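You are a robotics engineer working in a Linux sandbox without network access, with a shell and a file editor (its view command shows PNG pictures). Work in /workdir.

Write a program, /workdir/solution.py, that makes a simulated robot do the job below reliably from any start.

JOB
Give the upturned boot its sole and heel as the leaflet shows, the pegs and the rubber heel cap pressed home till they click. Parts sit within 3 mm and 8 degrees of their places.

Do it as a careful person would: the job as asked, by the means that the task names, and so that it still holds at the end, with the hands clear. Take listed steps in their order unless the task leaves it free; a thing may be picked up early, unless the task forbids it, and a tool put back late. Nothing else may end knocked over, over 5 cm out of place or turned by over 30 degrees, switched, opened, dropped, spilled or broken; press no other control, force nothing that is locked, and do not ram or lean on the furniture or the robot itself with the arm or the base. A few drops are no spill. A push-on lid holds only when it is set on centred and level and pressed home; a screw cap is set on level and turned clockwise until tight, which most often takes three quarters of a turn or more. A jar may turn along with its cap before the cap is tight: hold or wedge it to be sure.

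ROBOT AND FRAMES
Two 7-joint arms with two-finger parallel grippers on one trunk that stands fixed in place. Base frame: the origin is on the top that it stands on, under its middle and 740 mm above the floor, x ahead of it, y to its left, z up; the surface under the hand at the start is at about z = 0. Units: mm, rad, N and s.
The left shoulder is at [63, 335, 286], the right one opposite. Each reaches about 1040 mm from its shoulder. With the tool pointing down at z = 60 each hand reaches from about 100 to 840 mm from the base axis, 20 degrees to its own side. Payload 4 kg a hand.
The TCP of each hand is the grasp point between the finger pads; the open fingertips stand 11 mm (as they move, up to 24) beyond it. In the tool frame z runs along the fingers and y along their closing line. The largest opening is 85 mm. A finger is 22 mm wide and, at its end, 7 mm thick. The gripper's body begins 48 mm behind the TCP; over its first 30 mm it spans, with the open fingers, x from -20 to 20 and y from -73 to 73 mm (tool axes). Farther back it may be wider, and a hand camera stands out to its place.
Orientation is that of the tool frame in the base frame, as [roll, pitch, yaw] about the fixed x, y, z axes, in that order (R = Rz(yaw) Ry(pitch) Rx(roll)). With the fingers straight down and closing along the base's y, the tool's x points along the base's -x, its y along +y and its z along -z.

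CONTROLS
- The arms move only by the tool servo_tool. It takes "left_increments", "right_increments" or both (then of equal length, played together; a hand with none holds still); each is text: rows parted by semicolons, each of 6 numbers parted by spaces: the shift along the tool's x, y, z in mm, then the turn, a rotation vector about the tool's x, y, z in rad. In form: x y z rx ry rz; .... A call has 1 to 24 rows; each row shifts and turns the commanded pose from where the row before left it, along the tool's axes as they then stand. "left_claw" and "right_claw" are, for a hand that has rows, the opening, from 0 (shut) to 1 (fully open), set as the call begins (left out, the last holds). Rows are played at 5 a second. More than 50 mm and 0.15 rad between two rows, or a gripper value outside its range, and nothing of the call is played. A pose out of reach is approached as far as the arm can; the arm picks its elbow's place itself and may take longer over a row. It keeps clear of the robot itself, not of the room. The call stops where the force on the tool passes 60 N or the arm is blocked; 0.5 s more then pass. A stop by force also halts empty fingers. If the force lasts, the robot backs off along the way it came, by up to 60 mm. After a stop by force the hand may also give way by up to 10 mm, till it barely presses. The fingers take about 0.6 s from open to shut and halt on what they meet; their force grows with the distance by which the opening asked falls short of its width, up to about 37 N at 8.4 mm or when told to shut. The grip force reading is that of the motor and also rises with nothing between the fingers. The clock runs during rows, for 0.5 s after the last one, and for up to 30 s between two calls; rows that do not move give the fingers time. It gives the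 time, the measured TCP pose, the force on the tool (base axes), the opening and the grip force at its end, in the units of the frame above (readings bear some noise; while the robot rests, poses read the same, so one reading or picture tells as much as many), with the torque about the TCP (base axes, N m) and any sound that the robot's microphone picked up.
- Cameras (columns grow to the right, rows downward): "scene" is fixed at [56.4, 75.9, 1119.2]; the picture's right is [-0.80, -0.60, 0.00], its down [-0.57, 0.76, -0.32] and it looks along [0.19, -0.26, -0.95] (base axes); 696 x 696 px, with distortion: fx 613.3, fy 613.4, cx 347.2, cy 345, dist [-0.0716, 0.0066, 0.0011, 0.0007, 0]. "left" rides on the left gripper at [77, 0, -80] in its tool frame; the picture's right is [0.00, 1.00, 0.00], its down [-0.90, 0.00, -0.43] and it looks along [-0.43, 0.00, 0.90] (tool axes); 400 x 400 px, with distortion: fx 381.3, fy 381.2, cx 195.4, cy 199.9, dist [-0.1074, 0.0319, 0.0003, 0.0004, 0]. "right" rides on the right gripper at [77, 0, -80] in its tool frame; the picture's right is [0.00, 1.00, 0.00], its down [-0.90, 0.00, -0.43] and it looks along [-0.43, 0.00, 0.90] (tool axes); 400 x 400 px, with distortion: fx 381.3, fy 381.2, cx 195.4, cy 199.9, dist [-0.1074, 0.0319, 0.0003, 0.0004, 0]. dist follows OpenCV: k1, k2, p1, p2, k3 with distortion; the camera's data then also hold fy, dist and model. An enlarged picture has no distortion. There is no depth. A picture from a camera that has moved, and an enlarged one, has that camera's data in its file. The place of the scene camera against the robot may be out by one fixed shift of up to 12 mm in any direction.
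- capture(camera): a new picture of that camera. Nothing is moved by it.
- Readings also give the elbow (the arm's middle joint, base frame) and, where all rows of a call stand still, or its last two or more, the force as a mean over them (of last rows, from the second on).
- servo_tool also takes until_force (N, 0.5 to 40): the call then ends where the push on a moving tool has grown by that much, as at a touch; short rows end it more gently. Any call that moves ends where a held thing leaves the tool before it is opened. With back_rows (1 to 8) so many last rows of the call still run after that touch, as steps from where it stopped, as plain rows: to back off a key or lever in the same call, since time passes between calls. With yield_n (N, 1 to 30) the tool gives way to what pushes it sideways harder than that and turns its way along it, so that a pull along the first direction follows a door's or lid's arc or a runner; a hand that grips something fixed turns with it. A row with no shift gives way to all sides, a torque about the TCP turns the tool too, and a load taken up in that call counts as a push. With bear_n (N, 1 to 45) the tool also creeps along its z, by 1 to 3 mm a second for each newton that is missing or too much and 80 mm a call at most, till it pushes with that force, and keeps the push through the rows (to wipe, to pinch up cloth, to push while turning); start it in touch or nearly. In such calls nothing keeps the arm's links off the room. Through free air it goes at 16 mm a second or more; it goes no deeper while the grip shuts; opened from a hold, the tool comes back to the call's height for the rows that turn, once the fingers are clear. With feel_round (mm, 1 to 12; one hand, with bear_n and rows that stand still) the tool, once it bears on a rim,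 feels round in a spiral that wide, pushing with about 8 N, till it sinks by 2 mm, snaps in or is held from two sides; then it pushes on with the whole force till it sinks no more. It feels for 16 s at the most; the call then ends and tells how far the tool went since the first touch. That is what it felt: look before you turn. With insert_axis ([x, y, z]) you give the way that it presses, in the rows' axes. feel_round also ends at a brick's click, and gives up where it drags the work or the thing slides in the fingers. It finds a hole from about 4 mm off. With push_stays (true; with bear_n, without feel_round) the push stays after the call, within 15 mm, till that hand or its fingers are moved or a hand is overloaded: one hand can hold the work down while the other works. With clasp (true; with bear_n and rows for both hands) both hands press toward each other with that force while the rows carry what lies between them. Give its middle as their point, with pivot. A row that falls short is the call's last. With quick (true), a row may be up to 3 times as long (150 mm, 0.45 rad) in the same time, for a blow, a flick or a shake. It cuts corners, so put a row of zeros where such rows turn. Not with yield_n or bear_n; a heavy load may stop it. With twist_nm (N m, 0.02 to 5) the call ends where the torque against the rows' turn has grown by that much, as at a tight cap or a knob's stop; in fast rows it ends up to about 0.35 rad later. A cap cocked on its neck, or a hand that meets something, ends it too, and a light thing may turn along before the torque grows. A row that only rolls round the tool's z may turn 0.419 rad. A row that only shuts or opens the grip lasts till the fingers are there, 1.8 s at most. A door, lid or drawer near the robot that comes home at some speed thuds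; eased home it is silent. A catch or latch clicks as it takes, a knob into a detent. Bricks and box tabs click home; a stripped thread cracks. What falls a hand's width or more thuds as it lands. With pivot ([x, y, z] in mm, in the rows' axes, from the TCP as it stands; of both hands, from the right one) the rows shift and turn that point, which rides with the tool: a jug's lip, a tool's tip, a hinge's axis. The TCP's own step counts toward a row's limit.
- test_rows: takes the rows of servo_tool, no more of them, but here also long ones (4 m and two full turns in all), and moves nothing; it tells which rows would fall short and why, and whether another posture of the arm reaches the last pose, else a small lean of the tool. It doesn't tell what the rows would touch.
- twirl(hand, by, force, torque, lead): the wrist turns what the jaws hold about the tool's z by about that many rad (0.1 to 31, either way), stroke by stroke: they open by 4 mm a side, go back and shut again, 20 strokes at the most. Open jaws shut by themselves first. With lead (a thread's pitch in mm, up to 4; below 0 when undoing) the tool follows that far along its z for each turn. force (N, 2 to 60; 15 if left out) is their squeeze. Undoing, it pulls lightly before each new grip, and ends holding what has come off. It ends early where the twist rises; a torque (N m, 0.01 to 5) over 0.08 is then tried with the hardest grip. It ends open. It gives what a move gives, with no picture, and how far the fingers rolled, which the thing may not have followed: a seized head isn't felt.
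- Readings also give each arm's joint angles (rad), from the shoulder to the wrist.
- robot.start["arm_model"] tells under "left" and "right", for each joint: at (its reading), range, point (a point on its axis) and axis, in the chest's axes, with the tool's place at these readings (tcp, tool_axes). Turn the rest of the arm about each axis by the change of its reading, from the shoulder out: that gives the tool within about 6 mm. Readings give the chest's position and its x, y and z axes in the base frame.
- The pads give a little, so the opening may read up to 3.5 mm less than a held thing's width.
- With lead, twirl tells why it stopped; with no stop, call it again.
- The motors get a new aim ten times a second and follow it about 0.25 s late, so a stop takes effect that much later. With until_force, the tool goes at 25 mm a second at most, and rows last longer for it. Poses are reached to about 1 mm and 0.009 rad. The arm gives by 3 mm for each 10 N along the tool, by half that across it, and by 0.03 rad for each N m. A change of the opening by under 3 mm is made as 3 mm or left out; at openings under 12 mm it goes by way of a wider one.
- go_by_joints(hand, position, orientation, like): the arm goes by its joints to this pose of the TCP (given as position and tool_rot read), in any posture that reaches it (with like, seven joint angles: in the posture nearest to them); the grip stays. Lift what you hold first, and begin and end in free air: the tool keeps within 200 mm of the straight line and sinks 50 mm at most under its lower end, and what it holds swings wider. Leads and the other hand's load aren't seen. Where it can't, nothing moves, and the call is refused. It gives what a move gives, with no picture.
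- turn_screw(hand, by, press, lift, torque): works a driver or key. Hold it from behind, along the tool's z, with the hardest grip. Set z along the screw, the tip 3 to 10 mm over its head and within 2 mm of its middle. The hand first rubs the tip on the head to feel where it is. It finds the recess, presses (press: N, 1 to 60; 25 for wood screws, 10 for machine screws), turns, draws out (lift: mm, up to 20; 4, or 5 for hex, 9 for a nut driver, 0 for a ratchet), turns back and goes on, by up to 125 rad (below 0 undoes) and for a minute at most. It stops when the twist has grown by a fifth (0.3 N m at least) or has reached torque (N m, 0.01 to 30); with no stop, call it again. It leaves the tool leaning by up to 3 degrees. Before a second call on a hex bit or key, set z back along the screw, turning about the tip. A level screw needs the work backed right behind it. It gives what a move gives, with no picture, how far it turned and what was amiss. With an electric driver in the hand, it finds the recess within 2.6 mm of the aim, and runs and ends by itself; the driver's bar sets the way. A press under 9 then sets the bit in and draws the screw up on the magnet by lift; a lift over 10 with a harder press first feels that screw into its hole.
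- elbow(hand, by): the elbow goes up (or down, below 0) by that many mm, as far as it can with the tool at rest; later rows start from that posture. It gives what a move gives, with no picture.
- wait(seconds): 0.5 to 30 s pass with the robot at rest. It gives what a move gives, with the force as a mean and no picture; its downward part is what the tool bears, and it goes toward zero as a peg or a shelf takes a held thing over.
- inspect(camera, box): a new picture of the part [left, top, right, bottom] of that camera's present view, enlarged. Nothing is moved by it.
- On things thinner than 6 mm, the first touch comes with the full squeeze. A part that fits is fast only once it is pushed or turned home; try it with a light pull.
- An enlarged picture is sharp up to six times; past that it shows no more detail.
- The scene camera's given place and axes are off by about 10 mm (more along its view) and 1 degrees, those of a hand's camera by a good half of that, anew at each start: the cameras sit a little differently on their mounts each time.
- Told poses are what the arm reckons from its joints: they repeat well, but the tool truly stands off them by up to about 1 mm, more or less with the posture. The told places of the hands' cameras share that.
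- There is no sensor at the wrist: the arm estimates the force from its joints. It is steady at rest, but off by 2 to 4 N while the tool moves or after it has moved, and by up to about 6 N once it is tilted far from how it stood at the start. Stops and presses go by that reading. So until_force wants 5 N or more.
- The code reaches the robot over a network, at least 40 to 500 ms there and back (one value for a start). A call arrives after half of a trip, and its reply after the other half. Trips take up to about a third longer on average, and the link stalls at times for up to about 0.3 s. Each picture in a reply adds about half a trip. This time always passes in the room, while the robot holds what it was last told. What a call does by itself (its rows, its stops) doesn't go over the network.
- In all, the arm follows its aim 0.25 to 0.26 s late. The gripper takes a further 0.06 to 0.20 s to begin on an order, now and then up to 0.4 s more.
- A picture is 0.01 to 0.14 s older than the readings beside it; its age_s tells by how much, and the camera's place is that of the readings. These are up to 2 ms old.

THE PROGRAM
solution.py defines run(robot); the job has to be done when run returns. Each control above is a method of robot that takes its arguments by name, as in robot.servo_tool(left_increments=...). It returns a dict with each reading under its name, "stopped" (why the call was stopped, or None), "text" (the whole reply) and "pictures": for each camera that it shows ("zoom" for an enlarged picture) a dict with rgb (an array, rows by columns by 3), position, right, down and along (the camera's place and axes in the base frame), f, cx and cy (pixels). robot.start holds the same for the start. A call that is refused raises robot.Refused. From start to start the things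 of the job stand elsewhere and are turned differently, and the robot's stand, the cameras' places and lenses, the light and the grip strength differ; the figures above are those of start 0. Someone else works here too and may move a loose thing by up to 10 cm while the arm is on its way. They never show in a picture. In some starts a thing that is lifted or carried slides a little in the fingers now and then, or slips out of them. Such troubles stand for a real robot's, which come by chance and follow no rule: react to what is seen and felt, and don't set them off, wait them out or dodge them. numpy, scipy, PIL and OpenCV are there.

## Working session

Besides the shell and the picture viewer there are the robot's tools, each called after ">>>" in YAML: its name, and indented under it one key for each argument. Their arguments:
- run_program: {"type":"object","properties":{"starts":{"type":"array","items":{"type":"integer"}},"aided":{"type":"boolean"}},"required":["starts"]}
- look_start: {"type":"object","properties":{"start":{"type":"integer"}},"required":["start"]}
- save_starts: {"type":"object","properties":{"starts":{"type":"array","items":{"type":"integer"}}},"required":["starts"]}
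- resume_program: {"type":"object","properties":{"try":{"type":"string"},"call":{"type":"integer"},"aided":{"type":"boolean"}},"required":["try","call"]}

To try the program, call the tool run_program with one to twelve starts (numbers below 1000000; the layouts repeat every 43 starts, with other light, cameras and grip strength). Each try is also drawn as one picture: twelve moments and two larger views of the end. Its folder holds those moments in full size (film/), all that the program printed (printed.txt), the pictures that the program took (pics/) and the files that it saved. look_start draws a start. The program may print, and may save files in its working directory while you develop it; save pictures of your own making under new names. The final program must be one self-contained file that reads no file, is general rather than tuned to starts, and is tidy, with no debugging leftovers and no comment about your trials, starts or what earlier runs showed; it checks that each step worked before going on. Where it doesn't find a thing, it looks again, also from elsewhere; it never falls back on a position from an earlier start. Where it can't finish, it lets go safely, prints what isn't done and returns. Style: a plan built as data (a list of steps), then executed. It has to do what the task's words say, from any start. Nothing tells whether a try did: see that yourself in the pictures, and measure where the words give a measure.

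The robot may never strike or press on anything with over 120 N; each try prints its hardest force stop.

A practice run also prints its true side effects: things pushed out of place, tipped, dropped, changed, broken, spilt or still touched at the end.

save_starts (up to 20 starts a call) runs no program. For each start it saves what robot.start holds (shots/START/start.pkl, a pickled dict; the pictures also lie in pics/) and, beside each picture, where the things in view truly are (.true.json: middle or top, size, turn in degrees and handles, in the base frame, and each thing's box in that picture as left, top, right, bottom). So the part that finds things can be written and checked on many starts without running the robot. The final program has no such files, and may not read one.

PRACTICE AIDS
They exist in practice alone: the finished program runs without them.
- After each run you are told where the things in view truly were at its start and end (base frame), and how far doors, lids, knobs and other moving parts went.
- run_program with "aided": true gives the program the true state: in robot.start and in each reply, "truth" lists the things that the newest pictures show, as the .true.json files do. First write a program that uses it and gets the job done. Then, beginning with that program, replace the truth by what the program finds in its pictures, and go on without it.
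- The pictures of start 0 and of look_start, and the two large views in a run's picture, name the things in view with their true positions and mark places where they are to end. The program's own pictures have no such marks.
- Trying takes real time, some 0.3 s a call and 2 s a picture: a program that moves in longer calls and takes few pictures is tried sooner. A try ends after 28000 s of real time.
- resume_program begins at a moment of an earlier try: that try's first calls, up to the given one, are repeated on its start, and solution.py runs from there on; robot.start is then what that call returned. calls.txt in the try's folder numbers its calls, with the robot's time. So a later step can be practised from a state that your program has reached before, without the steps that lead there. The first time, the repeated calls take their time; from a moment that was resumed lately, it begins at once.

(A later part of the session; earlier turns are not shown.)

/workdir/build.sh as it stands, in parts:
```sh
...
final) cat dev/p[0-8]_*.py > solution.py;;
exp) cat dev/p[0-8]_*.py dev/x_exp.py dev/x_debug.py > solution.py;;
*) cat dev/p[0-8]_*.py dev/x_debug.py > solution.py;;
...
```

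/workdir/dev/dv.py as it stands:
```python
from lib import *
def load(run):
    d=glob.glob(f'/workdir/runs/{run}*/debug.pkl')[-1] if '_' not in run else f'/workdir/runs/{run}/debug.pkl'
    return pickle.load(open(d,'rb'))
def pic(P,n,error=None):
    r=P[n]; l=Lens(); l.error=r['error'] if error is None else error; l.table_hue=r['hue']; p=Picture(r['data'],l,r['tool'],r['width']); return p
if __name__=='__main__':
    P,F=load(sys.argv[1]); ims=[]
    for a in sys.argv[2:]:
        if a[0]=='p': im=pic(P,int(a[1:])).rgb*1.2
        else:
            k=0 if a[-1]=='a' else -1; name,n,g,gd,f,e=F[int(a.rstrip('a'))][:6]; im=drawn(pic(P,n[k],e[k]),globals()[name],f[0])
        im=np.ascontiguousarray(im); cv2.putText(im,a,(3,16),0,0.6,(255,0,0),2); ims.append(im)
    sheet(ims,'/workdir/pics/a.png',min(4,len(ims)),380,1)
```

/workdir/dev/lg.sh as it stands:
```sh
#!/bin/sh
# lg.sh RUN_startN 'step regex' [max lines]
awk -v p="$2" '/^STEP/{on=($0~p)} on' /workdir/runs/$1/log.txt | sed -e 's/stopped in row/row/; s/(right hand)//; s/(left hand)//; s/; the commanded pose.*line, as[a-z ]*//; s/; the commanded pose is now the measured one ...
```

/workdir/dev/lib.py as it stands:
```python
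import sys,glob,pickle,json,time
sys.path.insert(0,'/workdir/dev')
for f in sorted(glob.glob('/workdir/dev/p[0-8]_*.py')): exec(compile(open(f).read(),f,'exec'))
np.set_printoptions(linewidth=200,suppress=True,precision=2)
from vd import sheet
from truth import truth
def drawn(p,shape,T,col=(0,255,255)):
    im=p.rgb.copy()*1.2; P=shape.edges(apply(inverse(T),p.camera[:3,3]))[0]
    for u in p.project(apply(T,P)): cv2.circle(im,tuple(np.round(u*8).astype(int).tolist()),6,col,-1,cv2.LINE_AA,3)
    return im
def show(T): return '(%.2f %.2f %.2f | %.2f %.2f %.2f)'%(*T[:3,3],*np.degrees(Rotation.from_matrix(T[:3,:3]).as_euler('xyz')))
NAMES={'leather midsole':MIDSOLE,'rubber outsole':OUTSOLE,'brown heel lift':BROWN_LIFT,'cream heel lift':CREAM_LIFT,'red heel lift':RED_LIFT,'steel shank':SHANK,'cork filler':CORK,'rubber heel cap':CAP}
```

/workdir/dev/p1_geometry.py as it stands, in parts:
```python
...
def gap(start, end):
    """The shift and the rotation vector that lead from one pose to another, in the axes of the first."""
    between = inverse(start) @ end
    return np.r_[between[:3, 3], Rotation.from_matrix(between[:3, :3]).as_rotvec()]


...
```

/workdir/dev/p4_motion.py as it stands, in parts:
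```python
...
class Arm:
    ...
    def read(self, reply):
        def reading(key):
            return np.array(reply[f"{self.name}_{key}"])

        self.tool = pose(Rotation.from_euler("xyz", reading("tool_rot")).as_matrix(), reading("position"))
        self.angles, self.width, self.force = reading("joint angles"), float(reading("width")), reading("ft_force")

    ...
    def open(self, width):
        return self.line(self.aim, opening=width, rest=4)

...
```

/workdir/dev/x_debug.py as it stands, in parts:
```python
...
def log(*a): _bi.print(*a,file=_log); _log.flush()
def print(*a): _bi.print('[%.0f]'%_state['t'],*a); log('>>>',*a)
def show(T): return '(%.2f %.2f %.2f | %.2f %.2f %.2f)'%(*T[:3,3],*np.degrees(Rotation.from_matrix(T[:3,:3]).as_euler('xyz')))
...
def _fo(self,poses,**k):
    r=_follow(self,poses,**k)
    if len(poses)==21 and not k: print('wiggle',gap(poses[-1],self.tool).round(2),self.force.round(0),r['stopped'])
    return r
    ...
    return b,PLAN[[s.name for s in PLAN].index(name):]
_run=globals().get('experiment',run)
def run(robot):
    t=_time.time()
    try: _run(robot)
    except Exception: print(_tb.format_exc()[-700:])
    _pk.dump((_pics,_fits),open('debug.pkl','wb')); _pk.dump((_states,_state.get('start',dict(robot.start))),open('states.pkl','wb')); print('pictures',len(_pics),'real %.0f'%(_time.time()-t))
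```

>>> run_program:
  starts: [1,3,6,8,10,11,14,15]

```text
start 1: the program ran to its end; ended at 701 s after 303 calls; force stops 0; side effects: none; picture: runs/025_start1/film.png
truly, at the start (base frame, mm): leather midsole middle [169.0, 267.0, 5.0], turned 91.0 degrees; rubber outsole middle [159.0, 77.0, 12.0], turned -169.0 degrees; brown heel lift middle [436.0, -297.0, 19.0], turned -91.0 degrees; cream heel lift middle [438.0, -128.0, 19.0], turned -91.0 degrees; red heel lift middle [437.0, -213.0, 19.0], turned -91.0 degrees; steel shank middle [338.0, -128.0, 19.0], turned -91.0 degrees; cork filler middle [337.0, -213.0, 19.0], turned -91.0 degrees; beech peg middle [202.0, -35.0, 21.0], turned -76.0 degrees; beech peg middle [212.0, -74.0, 21.0], turned -76.0 degrees; beech peg middle [221.0, -113.0, 21.0], turned -76.0 degrees; rubber heel cap middle [336.0, -297.0, 21.0], turned -91.0 degrees; heel board middle [382.0, -213.0, 9.0], turned -91.0 degrees; leaflet middle [559.0, 231.0, 133.0], turned -88.0 degrees; peg block middle [212.0, -74.0, 8.0], turned -76.0 degrees
truly, at the end (base frame, mm): leather midsole middle [266.0, 97.0, 150.0], turned -92.0 degrees; rubber outsole middle [581.0, -148.0, 6.0], turned -91.0 degrees; brown heel lift middle [436.0, -297.0, 19.0], turned -91.0 degrees; cream heel lift middle [438.0, -128.0, 19.0], turned -91.0 degrees; steel shank middle [267.0, 110.0, 145.0], turned -89.0 degrees; beech peg middle [255.0, 156.0, 152.0], turned -87.0 degrees; beech peg middle [280.0, 154.0, 152.0], turned -57.0 degrees; beech peg middle [267.0, 177.0, 152.0], turned -59.0 degrees; rubber heel cap middle [336.0, -297.0, 21.0], turned -91.0 degrees; heel board middle [382.0, -213.0, 9.0], turned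 -91.0 degrees; leaflet middle [559.0, 231.0, 133.0], turned -88.0 degrees; peg block middle [212.0, -74.0, 8.0], turned -76.0 degrees
[186] fitting the peg 1: it did not find its way in
[271] fitting the peg 3: the right hand was stopped on its way: stopped in row 6 (right hand): the held thing left the tool; the commanded pose is now the measured one
[430] fitting the leather midsole: the right arm has no free way
[436] fitting the leather midsole: the right arm has no free way
[443] leather midsole: set_down
[461] leather midsole: attempt returned False
[498] wiggle [-0.18 -0.24  0.12  0.    0.    0.  ] [ 0.  3. -3.] None
[498] fitting the leather midsole: its holes missed the pegs
[509] fitting the leather midsole: the right arm was stopped on its way: stopped (right hand): the held thing left the tool; the commanded pose is now the measured one
[572] fitting the rubber outsole: the right hand was stopped on its way: stopped in row 2 (right hand): the force on the tool changed by as much as was asked; the commanded pose now lies on the row's line, as far along as the tool got
[596] fitting the rubber outsole: the right arm has no free way
[632] wiggle [ 0.56 -0.08  0.7  -0.   -0.    0.  ] [-1.  0. -3.] None
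[632] fitting the rubber outsole: its holes missed the pegs
[636] fitting the rubber outsole: the right arm has no free way
[641] fitting the rubber outsole: the right arm has no free way
[646] fitting the rubber outsole: the right arm has no free way
[652] fitting the rubber outsole: the right arm has no free way
[657] fitting the rubber outsole: the right arm has no free way
[662] fitting the rubber outsole: the right arm has no free way
[668] fitting the rubber outsole: the right arm has no free way
[673] fitting the rubber outsole: the right arm has no free way
[678] fitting the rubber outsole: the right arm has no free way
[684] rubber outsole: set_down
[700] Not done: rubber outsole, brown heel lift, cream heel lift, red heel lift, rubber heel cap.
[700] pictures 89 real 460

start 3: the program ran to its end; ended at 712 s after 357 calls; force stops 0; side effects: outsole is still touched; outsole does not stay where it was left; picture: runs/025_start3/film.png
truly, at the start (base frame, mm): rubber outsole middle [205.0, 264.0, 9.0], turned -58.0 degrees; brown heel lift middle [412.0, -361.0, 19.0], turned -92.0 degrees; cream heel lift middle [418.0, -191.0, 19.0], turned -92.0 degrees; red heel lift middle [415.0, -277.0, 19.0], turned -92.0 degrees; steel shank middle [319.0, -189.0, 19.0], turned -92.0 degrees; cork filler middle [315.0, -274.0, 19.0], turned -92.0 degrees; beech peg middle [189.0, -225.0, 21.0], turned -118.0 degrees; beech peg middle [170.0, -261.0, 21.0], turned -118.0 degrees; beech peg middle [152.0, -296.0, 21.0], turned -118.0 degrees; rubber heel cap middle [312.0, -358.0, 21.0], turned -92.0 degrees; leaflet middle [591.0, -38.0, 133.0], turned -92.0 degrees; heel board middle [360.0, -275.0, 9.0], turned -92.0 degrees
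truly, at the end (base frame, mm): leather midsole middle [267.0, -3.0, 150.0], turned -91.0 degrees; rubber outsole middle [62.0, 168.0, 84.0], turned -47.0 degrees; brown heel lift middle [412.0, -361.0, 19.0], turned -92.0 degrees; cream heel lift middle [418.0, -191.0, 19.0], turned -92.0 degrees; red heel lift middle [415.0, -277.0, 19.0], turned -92.0 degrees; beech peg middle [279.0, 54.0, 152.0], turned -80.0 degrees; beech peg middle [267.0, 76.0, 152.0], turned -158.0 degrees; rubber heel cap middle [312.0, -358.0, 21.0], turned -92.0 degrees; sole board middle [353.0, 271.0, 14.0], turned -96.0 degrees
[155] peg 1: set_down
[165] peg 1: attempt returned False
[216] peg 2: set_down
[226] peg 2: attempt returned False
[248] peg 2: set_down
[256] peg 2: attempt returned False
[338] fitting the peg 3: it did not find its way in
[471] wiggle [-0.54  0.05 -0.59 -0.    0.01  0.  ] [1. 0. 4.] None
[471] fitting the leather midsole: its holes missed the pegs
[503] fitting the rubber outsole: the right arm has no free way
[553] wiggle [ 0.09 -0.5  -0.    0.   -0.   -0.  ] [1. 1. 0.] None
[553] fitting the rubber outsole: its holes missed the pegs
[576] wiggle [ 0.3  -0.22  0.1   0.    0.    0.  ] [1. 0. 1.] None
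[576] fitting the rubber outsole: its holes missed the pegs
[585] rubber outsole: set_down
[613] rubber outsole: attempt returned False
[653] wiggle [ 0.25 -0.17  0.43 -0.    0.    0.  ] [ 1.  2. -1.] None
[653] fitting the rubber outsole: its holes missed the pegs
[673] wiggle [-0.44 -0.61 -0.01  0.   -0.   -0.  ] [ 0.  0. -0.] None
[673] fitting the rubber outsole: its holes missed the pegs
[681] rubber outsole: set_down
[690] rubber outsole: attempt returned False
[709] fitting the rubber outsole: the right arm was stopped on its way: stopped (right hand): the held thing left the tool; the commanded pose is now the measured one
[712]    ~~~~~~~^^^^^^^^^^^^^
  File "solution.py", line 1629, in execute
    persist(f"fitting the {step.name}", fitter.attempt)
    ~~~~~~~^^^^^^^^^^^^^^^^^^^^^^^^^^^^^^^^^^^^^^^^^^^^
  File "solution.py", line 1611, in persist
    if attempt(*arguments):
       ~~~~~~~^^^^^^^^^^^^
  File "solution.py", line 1706, in _fa
    r=_fatt(self)
  File "solution.py", line 1340, in attempt
    seat = self.bring()
  File "solution.py", line 1459, in bring
    arm.travel(raised(seat @ inverse(self.held), step.entry + 20))
                      ~~~~~^~~~~~~~~~~~~~~~~~~~
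ValueError: matmul: Input operand 0 does not have enough dimensions (has 0, gufunc core with signature (n?,k),(k,m?)->(n?,m?) requires 1)

[712] pictures 110 real 501

start 6: the program ran to its end; ended at 717 s after 300 calls; force stops 0; side effects: none; picture: runs/025_start6/film.png
truly, at the start (base frame, mm): leather midsole middle [217.0, 366.0, 16.0], turned -177.0 degrees; rubber outsole middle [148.0, 162.0, 6.0], turned -38.0 degrees; brown heel lift middle [443.0, -331.0, 19.0], turned -88.0 degrees; cream heel lift middle [438.0, -161.0, 19.0], turned -88.0 degrees; red heel lift middle [441.0, -246.0, 19.0], turned -88.0 degrees; steel shank middle [339.0, -165.0, 19.0], turned -88.0 degrees; cork filler middle [341.0, -250.0, 19.0], turned -88.0 degrees; rubber heel cap middle [343.0, -334.0, 21.0], turned -88.0 degrees; leaflet middle [636.0, 45.0, 133.0], turned -94.0 degrees; heel board middle [386.0, -249.0, 9.0], turned -88.0 degrees; peg block middle [214.0, -156.0, 8.0], turned -73.0 degrees
truly, at the end (base frame, mm): leather midsole middle [217.0, 366.0, 16.0], turned -177.0 degrees; rubber outsole middle [148.0, 162.0, 6.0], turned -38.0 degrees; brown heel lift middle [443.0, -331.0, 19.0], turned -88.0 degrees; cream heel lift middle [438.0, -161.0, 19.0], turned -88.0 degrees; red heel lift middle [441.0, -246.0, 19.0], turned -88.0 degrees; steel shank middle [608.0, -294.0, 2.0], turned -92.0 degrees; cork filler middle [341.0, -250.0, 19.0], turned -88.0 degrees; beech peg middle [305.0, 54.0, 152.0], turned -109.0 degrees; beech peg middle [329.0, 54.0, 152.0], turned -120.0 degrees; beech peg middle [317.0, 76.0, 152.0], turned -30.0 degrees; rubber heel cap middle [343.0, -334.0, 21.0], turned -88.0 degrees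; heel board middle [386.0, -249.0, 9.0], turned -88.0 degrees; leaflet middle [636.0, 45.0, 133.0], turned -94.0 degrees; sole board middle [286.0, 307.0, 14.0], turned -82.0 degrees; peg block middle [214.0, -156.0, 8.0], turned -73.0 degrees
[171] peg 1: set_down
[182] peg 1: attempt returned False
[200] fitting the peg 1: it does not lie where it was seen
[361] fitting the steel shank: the right arm was stopped on its way: stopped (right hand): the held thing left the tool; the commanded pose is now the measured one
[405] steel shank: set_down
[416] steel shank: attempt returned False
[451] steel shank: set_down
[474] steel shank: attempt returned False
[502] fitting the steel shank: the fingers did not close on it
[524] fitting the steel shank: the fingers did not close on it
[546] fitting the steel shank: the fingers did not close on it
[568] fitting the steel shank: the fingers did not close on it
[598] fitting the steel shank: the fingers did not close on it
[628] fitting the steel shank: the fingers did not close on it
[651] fitting the steel shank: the fingers did not close on it
[681] fitting the steel shank: the fingers did not close on it
[711] fitting the steel shank: the fingers did not close on it
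[716] Not done: steel shank, cork filler, leather midsole, rubber outsole, brown heel lift, cream heel lift, red heel lift, rubber heel cap.
[716] pictures 90 real 380

start 8: the program ran to its end; ended at 1287 s after 425 calls; force stops 0; side effects: none; picture: runs/025_start8/film.png
truly, at the start (base frame, mm): leather midsole middle [457.0, 17.0, 5.0], turned -106.0 degrees; rubber outsole middle [141.0, 207.0, 18.0], turned 11.0 degrees; brown heel lift middle [453.0, -408.0, 19.0], turned -95.0 degrees; cream heel lift middle [469.0, -239.0, 19.0], turned -95.0 degrees; red heel lift middle [461.0, -324.0, 19.0], turned -95.0 degrees; steel shank middle [370.0, -231.0, 19.0], turned -95.0 degrees; cork filler middle [362.0, -316.0, 19.0], turned -95.0 degrees; beech peg middle [134.0, -110.0, 21.0], turned -91.0 degrees; beech peg middle [133.0, -150.0, 21.0], turned -91.0 degrees; beech peg middle [132.0, -190.0, 21.0], turned -91.0 degrees; rubber heel cap middle [353.0, -400.0, 21.0], turned -95.0 degrees; leaflet middle [645.0, 13.0, 133.0], turned -92.0 degrees; heel board middle [407.0, -320.0, 9.0], turned -95.0 degrees; peg block middle [133.0, -150.0, 8.0], turned -91.0 degrees
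truly, at the end (base frame, mm): leather midsole middle [457.0, 17.0, 5.0], turned -106.0 degrees; rubber outsole middle [141.0, 207.0, 18.0], turned 11.0 degrees; brown heel lift middle [453.0, -408.0, 19.0], turned -95.0 degrees; cream heel lift middle [469.0, -239.0, 19.0], turned -95.0 degrees; red heel lift middle [461.0, -324.0, 19.0], turned -95.0 degrees; steel shank middle [370.0, -231.0, 19.0], turned -95.0 degrees; cork filler middle [362.0, -316.0, 19.0], turned -95.0 degrees; beech peg middle [305.0, 55.0, 152.0], turned -105.0 degrees; beech peg middle [250.0, -151.0, 17.0], turned -90.0 degrees; beech peg middle [190.0, -270.0, 17.0], turned -91.0 degrees; rubber heel cap middle [353.0, -400.0, 21.0], turned -95.0 degrees
[206] peg 2: set_down
[217] peg 2: attempt returned False
[249] peg 2: set_down
[259] peg 2: attempt returned False
[294] peg 2: set_down
[305] peg 2: attempt returned False
[320] fitting the peg 2: it does not lie where it was seen
[554] fitting the peg 2: it was not found
[808] fitting the peg 2: it was not found
[846] fitting the peg 2: the left arm has no free way
[1151] fitting the peg 2: it was not found
[1191] fitting the peg 2: the left arm has no free way
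[1219] fitting the peg 2: the left arm has no free way
[1255] fitting the peg 2: the left arm has no free way
[1284] fitting the peg 2: the left arm has no free way
[1287] Not done: peg 2, peg 3, steel shank, cork filler, leather midsole, rubber outsole, brown heel lift, cream heel lift, red heel lift, rubber heel cap.
[1287] pictures 162 real 847

start 10: the program ran to its end; ended at 541 s after 254 calls; force stops 1, the hardest at 60 N; side effects: none; picture: runs/025_start10/film.png
truly, at the start (base frame, mm): leather midsole middle [298.0, 253.0, 5.0], turned -6.0 degrees; rubber outsole middle [216.0, 486.0, 15.0], turned -94.0 degrees; brown heel lift middle [429.0, -189.0, 19.0], turned -84.0 degrees; cream heel lift middle [411.0, -21.0, 19.0], turned -84.0 degrees; red heel lift middle [420.0, -106.0, 19.0], turned -84.0 degrees; steel shank middle [312.0, -33.0, 19.0], turned -84.0 degrees; cork filler middle [321.0, -117.0, 19.0], turned -84.0 degrees; beech peg middle [141.0, 20.0, 21.0], turned -112.0 degrees; beech peg middle [126.0, -17.0, 21.0], turned -112.0 degrees; beech peg middle [111.0, -54.0, 21.0], turned -112.0 degrees; rubber heel cap middle [330.0, -201.0, 21.0], turned -84.0 degrees; leaflet middle [589.0, 158.0, 133.0], turned -90.0 degrees; heel board middle [366.0, -112.0, 9.0], turned -84.0 degrees; peg block middle [126.0, -17.0, 8.0], turned -112.0 degrees
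truly, at the end (base frame, mm): leather midsole middle [298.0, 253.0, 5.0], turned -6.0 degrees; rubber outsole middle [216.0, 486.0, 15.0], turned -94.0 degrees; brown heel lift middle [429.0, -189.0, 19.0], turned -84.0 degrees; cream heel lift middle [411.0, -21.0, 19.0], turned -84.0 degrees; red heel lift middle [420.0, -106.0, 19.0], turned -84.0 degrees; beech peg middle [96.0, 116.0, 3.0], turned 172.0 degrees; beech peg middle [126.0, -17.0, 21.0], turned -112.0 degrees; beech peg middle [111.0, -54.0, 21.0], turned -112.0 degrees; rubber heel cap middle [330.0, -201.0, 21.0], turned -84.0 degrees; peg block middle [126.0, -17.0, 8.0], turned -112.0 degrees; sole board middle [250.0, 405.0, 14.0], turned -95.0 degrees; heel board middle [366.0, -112.0, 9.0], turned -84.0 degrees
[160] peg 1: set_down
[172] peg 1: attempt returned False
[198] peg 1: set_down
[208] peg 1: attempt returned False
[233] peg 1: set_down
[243] peg 1: attempt returned False
[269] fitting the peg 1: the right hand was stopped on its way: stopped in row 6 (right hand): the held thing left the tool; the commanded pose is now the measured one
[296] peg 1: set_down
[305] peg 1: attempt returned False
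[331] peg 1: set_down
[341] peg 1: attempt returned False
[366] peg 1: set_down
[376] peg 1: attempt returned False
[401] peg 1: set_down
[411] peg 1: attempt returned False
[439] peg 1: set_down
[450] peg 1: attempt returned False
[478] fitting the peg 1: the fingers did not close on it
[505] fitting the peg 1: the fingers did not close on it
[536] fitting the peg 1: the fingers did not close on it
[541] Not done: peg 1, peg 2, peg 3, steel shank, cork filler, leather midsole, rubber outsole, brown heel lift, cream heel lift, red heel lift, rubber heel cap.
[541] pictures 78 real 310

start 11: the program ran to its end; ended at 663 s after 286 calls; force stops 0; side effects: outsole is still touched; picture: runs/025_start11/film.png
truly, at the start (base frame, mm): leather midsole middle [295.0, 413.0, 15.0], turned -80.0 degrees; rubber outsole middle [315.0, 176.0, 18.0], turned 94.0 degrees; brown heel lift middle [403.0, -287.0, 19.0], turned -88.0 degrees; cream heel lift middle [395.0, -118.0, 19.0], turned -88.0 degrees; red heel lift middle [399.0, -203.0, 19.0], turned -88.0 degrees; steel shank middle [296.0, -123.0, 19.0], turned -88.0 degrees; cork filler middle [299.0, -208.0, 19.0], turned -88.0 degrees; rubber heel cap middle [303.0, -293.0, 21.0], turned -88.0 degrees; leaflet middle [567.0, 85.0, 133.0], turned -90.0 degrees; heel board middle [344.0, -206.0, 9.0], turned -88.0 degrees
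truly, at the end (base frame, mm): leather midsole middle [265.0, 46.0, 150.0], turned -92.0 degrees; rubber outsole middle [332.0, -12.0, 50.0], turned 97.0 degrees; brown heel lift middle [403.0, -287.0, 19.0], turned -88.0 degrees; cream heel lift middle [395.0, -118.0, 19.0], turned -88.0 degrees; red heel lift middle [399.0, -203.0, 19.0], turned -88.0 degrees; beech peg middle [255.0, 104.0, 152.0], turned -135.0 degrees; beech peg middle [279.0, 104.0, 152.0], turned -76.0 degrees; rubber heel cap middle [303.0, -293.0, 21.0], turned -88.0 degrees; heel board middle [344.0, -206.0, 9.0], turned -88.0 degrees; leaflet middle [567.0, 85.0, 133.0], turned -90.0 degrees; peg block middle [86.0, -163.0, 8.0], turned -117.0 degrees; sole board middle [246.0, 342.0, 14.0], turned -80.0 degrees
[202] peg 2: set_down
[211] peg 2: attempt returned False
[312] fitting the steel shank: no hand can take it where it lies
[503] wiggle [ 0.4  -0.33  0.37 -0.   -0.    0.  ] [-1. -0. -1.] None
[503] fitting the rubber outsole: its holes missed the pegs
[544] wiggle [-0.53  0.33 -0.17  0.    0.    0.  ] [-0. -0. -1.] None
[544] fitting the rubber outsole: its holes missed the pegs
[561] rubber outsole: set_down
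[572] rubber outsole: attempt returned False
[590] fitting the rubber outsole: the left hand was stopped on its way: stopped in row 6 (left hand): the held thing left the tool; the commanded pose is now the measured one
[626] fitting the rubber outsole: the left arm was stopped on its way: stopped (left hand): the held thing left the tool; the commanded pose is now the measured one
[663]    ~~~~~~~^^^^^^^^^^^^^
  File "solution.py", line 1629, in execute
    persist(f"fitting the {step.name}", fitter.attempt)
    ~~~~~~~^^^^^^^^^^^^^^^^^^^^^^^^^^^^^^^^^^^^^^^^^^^^
  File "solution.py", line 1611, in persist
    if attempt(*arguments):
       ~~~~~~~^^^^^^^^^^^^
  File "solution.py", line 1706, in _fa
    r=_fatt(self)
  File "solution.py", line 1340, in attempt
    seat = self.bring()
  File "solution.py", line 1459, in bring
    arm.travel(raised(seat @ inverse(self.held), step.entry + 20))
                      ~~~~~^~~~~~~~~~~~~~~~~~~~
ValueError: matmul: Input operand 0 does not have enough dimensions (has 0, gufunc core with signature (n?,k),(k,m?)->(n?,m?) requires 1)

[663] pictures 90 real 420

start 14: the program ran to its end; ended at 974 s after 479 calls; force stops 0; side effects: none; picture: runs/025_start14/film.png
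truly, at the start (base frame, mm): leather midsole middle [369.0, 301.0, 11.0], turned 97.0 degrees; rubber outsole middle [99.0, 146.0, 7.0], turned -38.0 degrees; brown heel lift middle [402.0, -380.0, 19.0], turned -92.0 degrees; cream heel lift middle [409.0, -211.0, 19.0], turned -92.0 degrees; red heel lift middle [406.0, -296.0, 19.0], turned -92.0 degrees; steel shank middle [310.0, -208.0, 19.0], turned -92.0 degrees; cork filler middle [306.0, -293.0, 19.0], turned -92.0 degrees; beech peg middle [205.0, -214.0, 21.0], turned -105.0 degrees; beech peg middle [194.0, -253.0, 21.0], turned -105.0 degrees; beech peg middle [184.0, -291.0, 21.0], turned -105.0 degrees; rubber heel cap middle [302.0, -377.0, 21.0], turned -92.0 degrees; leaflet middle [571.0, 81.0, 133.0], turned -94.0 degrees; heel board middle [351.0, -295.0, 9.0], turned -92.0 degrees
truly, at the end (base frame, mm): rubber outsole middle [99.0, 146.0, 7.0], turned -38.0 degrees; brown heel lift middle [402.0, -380.0, 19.0], turned -92.0 degrees; cream heel lift middle [409.0, -211.0, 19.0], turned -92.0 degrees; red heel lift middle [406.0, -296.0, 19.0], turned -92.0 degrees; steel shank middle [310.0, -208.0, 19.0], turned -92.0 degrees; cork filler middle [306.0, -293.0, 19.0], turned -92.0 degrees; beech peg middle [131.0, -150.0, 17.0], turned -98.0 degrees; rubber heel cap middle [302.0, -377.0, 21.0], turned -92.0 degrees; peg block middle [194.0, -253.0, 8.0], turned -105.0 degrees; heel board middle [351.0, -295.0, 9.0], turned -92.0 degrees; sole board middle [265.0, 241.0, 14.0], turned -92.0 degrees
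[169] peg 1: set_down
[182] peg 1: attempt returned False
[206] peg 1: set_down
[216] peg 1: attempt returned False
[240] peg 1: set_down
[250] peg 1: attempt returned False
[274] peg 1: set_down
[283] peg 1: attempt returned False
[307] peg 1: set_down
[317] peg 1: attempt returned False
[341] peg 1: set_down
[351] peg 1: attempt returned False
[374] peg 1: set_down
[384] peg 1: attempt returned False
[408] peg 1: set_down
[418] peg 1: attempt returned False
[441] peg 1: set_down
[451] peg 1: attempt returned False
[474] peg 1: set_down
[484] peg 1: attempt returned False
[533] fitting the peg 1: it did not find its way in
[577] peg 2: set_down
[589] peg 2: attempt returned False
[612] fitting the peg 2: the left hand was stopped on its way: stopped in row 5 (left hand): the held thing left the tool; the commanded pose is now the measured one
[642] peg 2: set_down
[652] peg 2: attempt returned False
[677] peg 2: set_down
[687] peg 2: attempt returned False
[713] peg 2: set_down
[723] peg 2: attempt returned False
[748] peg 2: set_down
[758] peg 2: attempt returned False
[783] peg 2: set_down
[793] peg 2: attempt returned False
[819] peg 2: set_down
[829] peg 2: attempt returned False
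[855] peg 2: set_down
[865] peg 2: attempt returned False
[890] peg 2: set_down
[900] peg 2: attempt returned False
[925] peg 2: set_down
[935] peg 2: attempt returned False
[960] peg 2: set_down
[970] peg 2: attempt returned False
[973] Not done: peg 2, peg 3, steel shank, cork filler, leather midsole, rubber outsole, brown heel lift, cream heel lift, red heel lift, rubber heel cap.
[973] pictures 139 real 588

start 15: the program ran to its end; ended at 634 s after 271 calls; force stops 0; side effects: none; picture: runs/025_start15/film.png
truly, at the start (base frame, mm): leather midsole middle [181.0, 183.0, 5.0], turned 86.0 degrees; rubber outsole middle [192.0, 433.0, 12.0], turned -9.0 degrees; brown heel lift middle [450.0, -238.0, 19.0], turned -92.0 degrees; cream heel lift middle [456.0, -69.0, 19.0], turned -92.0 degrees; red heel lift middle [453.0, -154.0, 19.0], turned -92.0 degrees; steel shank middle [357.0, -66.0, 19.0], turned -92.0 degrees; cork filler middle [354.0, -151.0, 19.0], turned -92.0 degrees; beech peg middle [251.0, -26.0, 21.0], turned -111.0 degrees; beech peg middle [237.0, -64.0, 21.0], turned -111.0 degrees; beech peg middle [223.0, -101.0, 21.0], turned -111.0 degrees; rubber heel cap middle [350.0, -236.0, 21.0], turned -92.0 degrees; leaflet middle [624.0, 224.0, 133.0], turned -84.0 degrees; heel board middle [399.0, -153.0, 9.0], turned -92.0 degrees
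truly, at the end (base frame, mm): leather midsole middle [181.0, 183.0, 5.0], turned 86.0 degrees; rubber outsole middle [192.0, 433.0, 12.0], turned -9.0 degrees; brown heel lift middle [450.0, -238.0, 19.0], turned -92.0 degrees; cream heel lift middle [456.0, -69.0, 19.0], turned -92.0 degrees; red heel lift middle [453.0, -154.0, 19.0], turned -92.0 degrees; steel shank middle [357.0, -66.0, 19.0], turned -92.0 degrees; cork filler middle [354.0, -151.0, 19.0], turned -92.0 degrees; beech peg middle [130.0, -31.0, 17.0], turned -101.0 degrees; beech peg middle [237.0, -64.0, 21.0], turned -111.0 degrees; beech peg middle [223.0, -101.0, 21.0], turned -111.0 degrees; rubber heel cap middle [350.0, -236.0, 21.0], turned -92.0 degrees; peg block middle [237.0, -64.0, 8.0], turned -111.0 degrees; heel board middle [399.0, -153.0, 9.0], turned -92.0 degrees
[161] peg 1: set_down
[172] peg 1: attempt returned False
[202] peg 1: set_down
[212] peg 1: attempt returned False
[244] peg 1: set_down
[254] peg 1: attempt returned False
[286] peg 1: set_down
[295] peg 1: attempt returned False
[327] peg 1: set_down
[337] peg 1: attempt returned False
[369] peg 1: set_down
[379] peg 1: attempt returned False
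[411] peg 1: set_down
[421] peg 1: attempt returned False
[453] peg 1: set_down
[463] peg 1: attempt returned False
[495] peg 1: set_down
[505] peg 1: attempt returned False
[537] peg 1: set_down
[547] peg 1: attempt returned False
[579] peg 1: set_down
[589] peg 1: attempt returned False
[621] peg 1: set_down
[631] peg 1: attempt returned False
[634] Not done: peg 1, peg 2, peg 3, steel shank, cork filler, leather midsole, rubber outsole, brown heel lift, cream heel lift, red heel lift, rubber heel cap.
[634] pictures 83 real 350
```

```bash
cd /workdir && dev/lg.sh 025_start15 'peg 1' 24 170; grep -h -A1 "w[56]\.[0-9] F.*$" runs/025_start{1,3,6,8,11}/log.txt | grep "fit.* PEG " | awk '{print $11, $12}' | tr '\n' ' ' | cut -c1-900; python3 dev/dv.py 025_start15 $(grep -o 'fit[0-9]* PEG ' runs/025_start15/log.txt | head -12 | tr -dc '0-9\n' | sed -n '1p;2p;6p;9p')
```

```text
STEP peg 1 call 45
 r travel t136 #46 [242.6 -45.5 181.9] err [ 0.02 0.15 0.13 0.14 -0.18 0.18] w85.3 F[-1. 0. -0.] 
 fit20 PEG_BLOCK p[24] (236.72 -63.37 -0.16 | 0.00 0.03 68.79) sup 0.99 moved [-0.81 0.19 -0.16 0. 0.03 2.79]
 fit21 PEG_BLOCK p[25] (236.80 -63.33 -0.30 | -0.01 0.12 68.85) sup 0.99 moved [ 0.09 -0.05 -0.15 -0.01 0.08 0.05]
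 grip right (0.00 0.00 45.10 | 180.00 0.00 -45.00) pitch 0 cost 0.0 side 1 cpu 0.4
 r travel t150 #50 [251.3 -25.8 93.7] err [-0.15 -0.11 0.42 0.18 0.19 0.24] w85.3 F[-1. -3. 1.] 
 r line t152 #51 [251.3 -25.8 93.7] err [-0.02 -0.16 0.22 0.18 0.07 0.13] w15.1 F[-1. -2. 1.] {'opening': 15.0} 
 fit22 PEG p[26] (253.42 -24.82 2.84 | 0.34 0.41 68.85) sup 0.80 moved [ 1.99 -1.72 -0.77 0.35 0.3 -0. ]
 r line t155 #53 [254. -24.5 71.9] err [-0.03 0.09 -0.16 0.08 -0.04 0.13] w15.1 F[-1. -2. 1.] {'until_force': 15.0} 
 r line t157 #54 [253.8 -24.6 47.9] err [ 0.38 -0.07 0.44 0.08 -0.04 0.13] w15.1 F[ 1. -0. 2.] {'until_force': 8.0} 
 r line t159 #55 [253.8 -24.6 47.9] err [ 0.5 -0.12 0.04 0.08 -0.04 0.13] w5.7 F[ 1. -0. 2.] {'opening': 0.0} 
 r line t161 #56 [253.8 -24.6 92.9] err [-0.15 0.36 -0.86 0.14 -0.04 0.13] w5.7 F[-1. -1. -2.] 
 fit23 PEG p[27] (253.00 -25.47 48.74 | 0.39 0.37 68.85) sup 0.00 moved [0. 0. 0. 0. 0. 0.]
 fit24 PEG p[27] (253.00 -25.47 48.74 | 0.39 0.37 68.85) sup 0.00 moved [0. 0. 0. 0. 0. 0.]
 fit25 PEG p[27] (253.00 -25.47 48.74 | 0.39 0.37 68.85) sup 0.00 moved [0. 0. 0. 0. 0. 0.]
>>> peg 1: set_down
 r travel t164 #58 [130. -30. 105.1] err [-0.18 -0.08 -0.33 -0.02 -0. 0.24] w5.7 F[-1. -2. 1.] 
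 r line t168 #59 [130. -30. 45.1] err [ 0.01 0.22 -0.43 -0.09 -0.11 0.24] w5.7 F[-1. 0. 1.] {'until_force': 7.0} 
 r line t170 #60 [130. -30. 45.1] err [-0.03 0.31 -0.23 -0.09 -0. 0.24] w14.8 F[-1. -0. 1.] {'opening': 15.0} 
 r line t172 #61 [130. -30. 112.6] err [ 0.29 -0.42 -0.73 -0.02 -0. 0.24] w14.8 F[-1. -2. -0.] 
>>> peg 1: attempt returned False
 r travel t176 #62 [ 293.9 -194.9 330. ] err [-0.56 -0.09 -0.6 0.09 0.11 -0.14] w14.8 F[-0. -1. 1.] 
 l travel t181 #63 [282.7 212. 221.9] err [-0.23 -0.23 0. -0.09 0.11 0.17] w85.3 F[-0. 1. 3.] 
 r travel t184 #65 [ 440.1 -329.9 660. ] err [-0.1 0.7 -0.35 0.01 -0.18 -0.04] w14.8 F[ 0. -2. 3.] 
sup 0.95 sup 0.90 sup 1.00 sup 0.00 sup 1.00 sup 0.93 sup 1.00 sup 0.94 sup 0.00 sup 1.00 sup 1.00 sup 0.00 sup 0.00 sup 1.00 sup 0.00 sup 1.00 sup 1.00 sup 1.00 sup 1.00 sup 0.00 sup 1.00 sup 0.88 sup 1.00 sup 1.00 sup 1.00 sup 0.89 sup 1.00 sup 1.00 sup 0.00 sup 0.00 sup 0.00 sup 1.00 sup 1.00 sup 0.00 sup 1.00 sup 0.83 sup 0.85 sup 0.00 
```

View /workdir/pics/a.png

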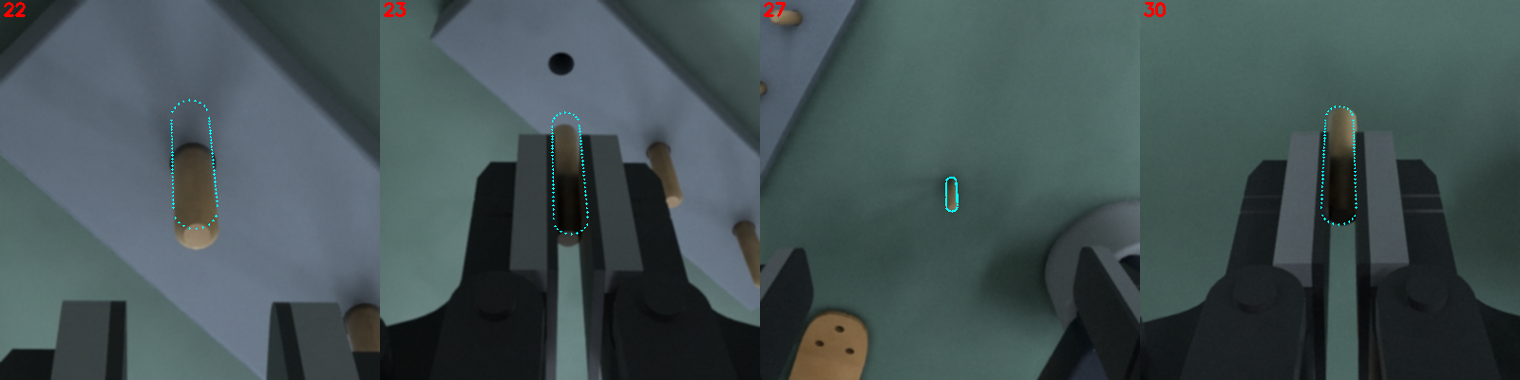

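```bash
cd /workdir && python3 - <<'E'
def sub(path, old, new, count=1):
    s=open(path).read()
    assert old in s, (path, old)
    open(path,'w').write(s.replace(old,new,count))
sub('dev/x_debug.py',"def print(*a): _bi.print('[%.0f]'%_state['t'],*a); log('>>>',*a)",
"""_msgs={}
def print(*a):
    log('>>>',*a); m=' '.join(map(str,a)).replace('fitting the ','').replace('was stopped on its way: stopped','stop').replace('the held thing left the tool','LEFT').replace(' (right hand)','').replace(' (left hand)','')
    if 'returned False' not in m: _msgs.setdefault(m[:64] if 'Error' not in m else m[-300:],[]).append(int(_state['t']))""")
sub('dev/x_debug.py',"print('pictures',len(_pics),'real %.0f'%(_time.time()-t))","_bi.print(' | '.join('%s @%d%s'%(m,ts[0],'x%d'%len(ts) if len(ts)>1 else '') for m,ts in _msgs.items()))")
sub('dev/x_debug.py',"print('wiggle',gap(poses[-1],self.tool).round(2),self.force.round(0),r['stopped'])","print('wiggle'); log(gap(poses[-1],self.tool).round(2),self.force.round(0),r['stopped'])")
sub('dev/x_debug.py',"_run=globals()","ATTEMPTS=7\n_run=globals()")
E
dev/lg.sh 025_start1 'midsole' 100 175 | grep -v "opening': [1-9]" | sed 's/ *{.*}//' | cut -c1-150
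```

```text
STEP leather midsole call 175
 r travel t404 #176 [168. 228.6 212.6] err [-0.04 0.26 0.11 0.11 -0. -0.21] w51.2 F[ 1. 1. -1.] 
 fit56 MIDSOLE p[58] (170.68 187.21 -0.44 | 0.10 1.82 90.50) sup 1.00 moved [-1.44 0.73 -4.06 0.09 1.82 0.5 ]
 fit57 MIDSOLE p[59] (170.70 187.18 0.20 | 0.18 2.06 90.51) sup 1.00 moved [-0. -0.03 0.31 0.08 0.24 0. ]
 grip right (51.58 -1.16 21.09 | 180.00 9.77 180.00) pitch 0 cost 0.0 side 1 cpu 0.1
 r travel t420 #182 [171.7 233.5 66.2] err [ 0.14 -0.34 0.54 0.19 -0.2 -0.2 ] w85.2 F[-1. 2. -3.] 
 fit58 MIDSOLE p[59, 60] (170.97 187.57 0.89 | 0.06 2.11 90.51) sup 1.00 moved [ 0.37 -0.25 0.63 -0.12 0.05 -0. ]
 r line t424 #185 [171.8 236.7 45.3] err [ 0.2 0.55 0.05 0.07 -0.25 -0.18] w64.0 F[-0. 2. -1.] 
 r line t426 #186 [171.7 239.9 21.5] err [ 0.08 -0.2 0.59 0.07 -0.25 -0.18] w64.0 F[-1. 2. 1.] 
 r line t430 #188 [171.7 239.9 66.5] err [-0.16 0.09 0.32 0.07 -0.25 -0.18] w55.6 F[-0. 1. -2.] 
 fit59 MIDSOLE p[61] (171.15 187.84 45.91 | 0.11 2.20 90.59) sup 0.99 moved [-0.03 -0.17 0.2 0.05 0.08 0.08]
 r travel t430 #189 [266.1 124.4 211.5] err [139.46 -94.13 123.01 28.07 0.31 177.12] w55.6 F[-0. 1. -2.] 
>>> fitting the leather midsole: the right arm has no free way
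 r line t433 #190 [171.7 239.9 66.5] err [-0.05 -0. 0.4 0.07 -0.25 -0.18] w55.6 F[-0. 1. -2.] 
 r line t435 #191 [171.7 239.9 101.5] err [ 0.08 -0.3 0.59 0.07 -0.25 -0.18] w55.6 F[-1. 3. -3.] 
 r travel t436 #192 [171.8 230.4 88.4] err [-0.25 -0.24 0.08 0.19 -0.2 -0.2 ] w55.6 F[-1. 2. -3.] 
 fit60 MIDSOLE p[62] (171.08 178.58 67.91 | 0.21 2.16 90.56) sup 1.00 moved [ 0.14 0.41 -0.14 0.1 -0.04 -0.02]
 r travel t436 #193 [265.7 124.5 211.7] err [126.2 -93.13 103.23 28.01 0.46 177.16] w55.6 F[-1. 2. -3.] 
>>> fitting the leather midsole: the right arm has no free way
 r line t439 #194 [171.8 230.4 88.4] err [-0.12 -0.14 0.27 0.19 -0.2 -0.2 ] w55.6 F[-1. 2. -3.] 
 r line t441 #195 [171.8 230.4 123.4] err [-0.64 -0.34 -0.57 0.19 -0.2 -0.2 ] w55.6 F[-2. 3. -2.] 
 r travel t443 #196 [171.8 230.4 88.4] err [ 0.37 -0.04 0.2 0.19 -0.2 -0.2 ] w55.6 F[ 0. 2. -2.] 
 fit61 MIDSOLE p[63] (170.78 178.16 68.05 | 0.21 2.21 90.58) sup 1.00 moved [ 0.17 0.13 0.26 -0. 0.06 0.02]
>>> leather midsole: set_down
 r travel t454 #200 [ 580. -150. 95.8] err [-0.2 -0. -0.06 0.09 -0. -0.25] w55.6 F[ 0. 1. -2.] 
 r line t458 #201 [ 580. -150. 35.8] err [-0.3 -0.1 -0.36 0.09 -0.17 -0.14] w55.6 F[ 0. 3. -1.] 
 r line t461 #203 [ 580. -150. 103.3] err [-0.1 0.5 -0.06 0.21 -0.17 -0.14] w64.4 F[-1. 2. -2.] 
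>>> leather midsole: attempt returned False
 r travel t464 #204 [ 577.2 -108. 210.6] err [ 0.34 0.03 -0.5 0.1 0.11 0.28] w64.4 F[-1. 2. -2.] 
 fit62 MIDSOLE p[64] (578.51 -205.08 -0.82 | 0.44 1.53 90.45) sup 1.00 moved [-0.9 -0.04 -2.03 0.43 1.53 0.44]
 fit63 MIDSOLE p[65] (578.53 -204.93 -0.01 | 0.67 1.84 90.46) sup 1.00 moved [ 0.19 -0.04 0.39 0.23 0.31 0.01]
 grip right (51.58 -1.16 21.09 | 180.00 9.77 180.00) pitch 0 cost 0.0 side 1 cpu 0.1
 r travel t469 #208 [ 580.1 -158.9 66.4] err [ 0.41 -0.12 0.73 0.08 -0.09 0.07] w85.2 F[-0. 2. -2.] 
 fit64 MIDSOLE p[65, 66] (578.94 -204.62 0.73 | 0.08 2.09 90.46) sup 1.00 moved [ 0.33 -0.29 0.4 -0.59 0.25 0. ]
 r line t473 #211 [ 579.8 -155.5 45.3] err [-0.42 0.27 0.65 -0.23 0.06 0.06] w64.4 F[ 0. 1. -1.] 
 r line t475 #212 [ 579.7 -152.3 21.5] err [ 0.49 0.01 0.64 -0.23 0.06 0.06] w64.4 F[-1. 2. -1.] 
 r line t479 #214 [ 579.7 -152.3 66.5] err [ 0.26 -0.39 -0.33 -0.23 0.06 0.06] w55.6 F[ 0. 2. -2.] 
 fit65 MIDSOLE p[67] (579.22 -204.58 45.77 | 0.16 2.18 90.51) sup 0.99 moved [ 0.37 -0.03 0.29 0.08 -0.03 0.05]
 r travel t489 #217 [265.8 124.7 212.2] err [ 0.16 -0.16 0.12 -0.15 0.12 0.08] w55.6 F[-2. 1. -3.] 
 fit66 MIDSOLE p[68] (267.19 175.40 189.76 | -0.01 0.20 -90.21) sup 0.98 moved [ 0.58 0.07 0.43 -0.17 0.08 -0.06]
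 r line t491 #219 [265.6 125.3 195.8] err [-0.16 0.07 0.6 0.14 0.09 0.11] w55.6 F[-2. 0. -1.] 
 r line t493 #220 [265.6 125.3 186.8] err [ 0.35 0.48 -1.11 0.15 0.26 0.17] w55.6 F[-2. 1. 1.] 
 fit67 MIDSOLE p[69] (267.48 176.88 170.86 | -0.06 5.58 -90.13) sup 0.99 moved [ 0.19 -0.01 -2.07 0.05 5.32 0.17]
>>> wiggle [-0.18 -0.24 0.12 0. 0. 0. ] [ 0. 3. -3.] None
 fit68 MIDSOLE p[70] (266.73 176.09 168.42 | -0.20 3.46 -90.22) sup 1.00 moved [ 0.03 -0.22 -0.54 -0.12 3.39 -0.02]
>>> fitting the leather midsole: its holes missed the pegs
 r line t500 #224 [265.7 126.6 186.1] err [-0.13 -0.44 -0.1 0.1 0.08 0.06] w55.6 F[ 0. 3. -3.] 
 r line t502 #225 [265.7 126.6 221.1] err [ 0.02 -0.64 -0.66 0.1 0.19 0.06] w55.6 F[-1. -0. -2.] 
 r travel t509 #226 [ 580.4 -162. 88.7] err [ -32.8 5.6 -177.35 -0.37 -0.12 -3.11] w5.2 F[-1. -0. -1.] stopped : the held thing left the tool heard: t
>>> fitting the leather midsole: the right arm was stopped on its way: stopped : the held thing left the tool
 r line t511 #227 [ 576.8 -154. 268.9] err [ 0.03 -0.09 -0.51 0.01 -0. 0.06] w0.0 F[-1. -0. -1.] 
 r travel t514 #228 [ 567.3 -137.4 210.6] err [-0.18 -0.03 0.06 0.22 -0.12 -0.04] w0.0 F[ 0. 2. -2.] 
 fit69 MIDSOLE p[71] (572.78 -206.43 -0.87 | 0.51 1.61 88.19) sup 1.00 moved [ 0.09 -0.44 -2.18 0.54 1.6 -1.81]
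 fit70 MIDSOLE p[72] (572.82 -206.33 -0.38 | 0.64 1.81 88.23) sup 1.00 moved [ 0.12 -0.02 0.21 0.12 0.2 0.03]
 grip right (64.67 -1.14 22.77 | 180.00 9.77 180.00) pitch 0 cost 0.3 side 1 cpu 0.1
 r travel t520 #232 [ 576.5 -147.3 65.8] err [0.26 0.43 0.3 0.04 0.17 0.02] w84.8 F[-1. 1. -2.] 
 fit71 MIDSOLE p[72, 73] (573.28 -205.96 0.99 | 0.11 2.05 88.24) sup 1.00 moved [ 0.39 -0.31 1.05 -0.52 0.24 0.01]
 r line t523 #235 [ 576.4 -143.8 45.2] err [-0.08 0.02 0.23 0.02 0.16 0.01] w66.8 F[ 0. 2. -0.] 
 r line t526 #236 [ 576.5 -140.6 21.4] err [ 0.27 0.16 -0.41 -0.09 0.16 0.01] w66.8 F[-1. 0. -1.] 
 r line t530 #238 [ 576.5 -140.6 66.4] err [-0.08 0.27 -0.06 0.02 0.16 0.01] w58.4 F[ 1. 0. -1.] 
 fit72 MIDSOLE p[74] (573.85 -206.23 45.91 | 0.03 2.11 88.29) sup 0.96 moved [-0.64 -0.61 -0.09 -0.08 0.07 0.05]
 r travel t540 #241 [266.6 110.8 212.2] err [ 0.35 0.37 -0.21 0.01 0.1 0.21] w57.6 F[-2. 1. -3.] 
 fit73 MIDSOLE p[75] (271.09 176.47 185.32 | 0.27 -3.14 -91.59) sup 0.50 moved [-1.02 1.54 0.28 0.21 -3.24 -1.28]
 fit74 MIDSOLE p[75] (271.57 171.55 189.63 | -0.18 0.47 -92.65) sup 1.00 moved [ 4.68 0.65 -0.39 -0.19 0.37 -2.34]
 r line t542 #243 [265.2 115.5 196.5] err [ 0.04 0.13 0.2 0.16 -0.04 0.01] w57.6 F[-1. 1. -4.] 
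 r line t544 #244 [265.2 115.5 187.5] err [ 0.26 0.04 0.26 0.16 -0.04 0.01] w57.6 F[-1. 2. -3.] 
 fit75 MIDSOLE p[76] (266.96 176.30 164.17 | -0.15 0.03 -90.19) sup 1.00 moved [-0.3 -0.24 0.18 0. 0.07 -0.06]
 r line t548 #246 [265.4 115.2 167.3] err [ 0.22 -0.18 0.05 0.17 0.03 0.07] w57.6 F[-1. 2. -2.] 
 r line t551 #248 [265.4 115.2 212.3] err [-0.69 -0.41 -0.5 0.17 0.15 0.07] w67.2 F[-0. 3. -2.] 
 fit76 MIDSOLE p[77] (267.16 175.56 141.81 | -0.06 -0.27 -90.09) sup 0.89 moved [ 0.17 0.06 -0.55 -0.06 -0.27 0. ]
```

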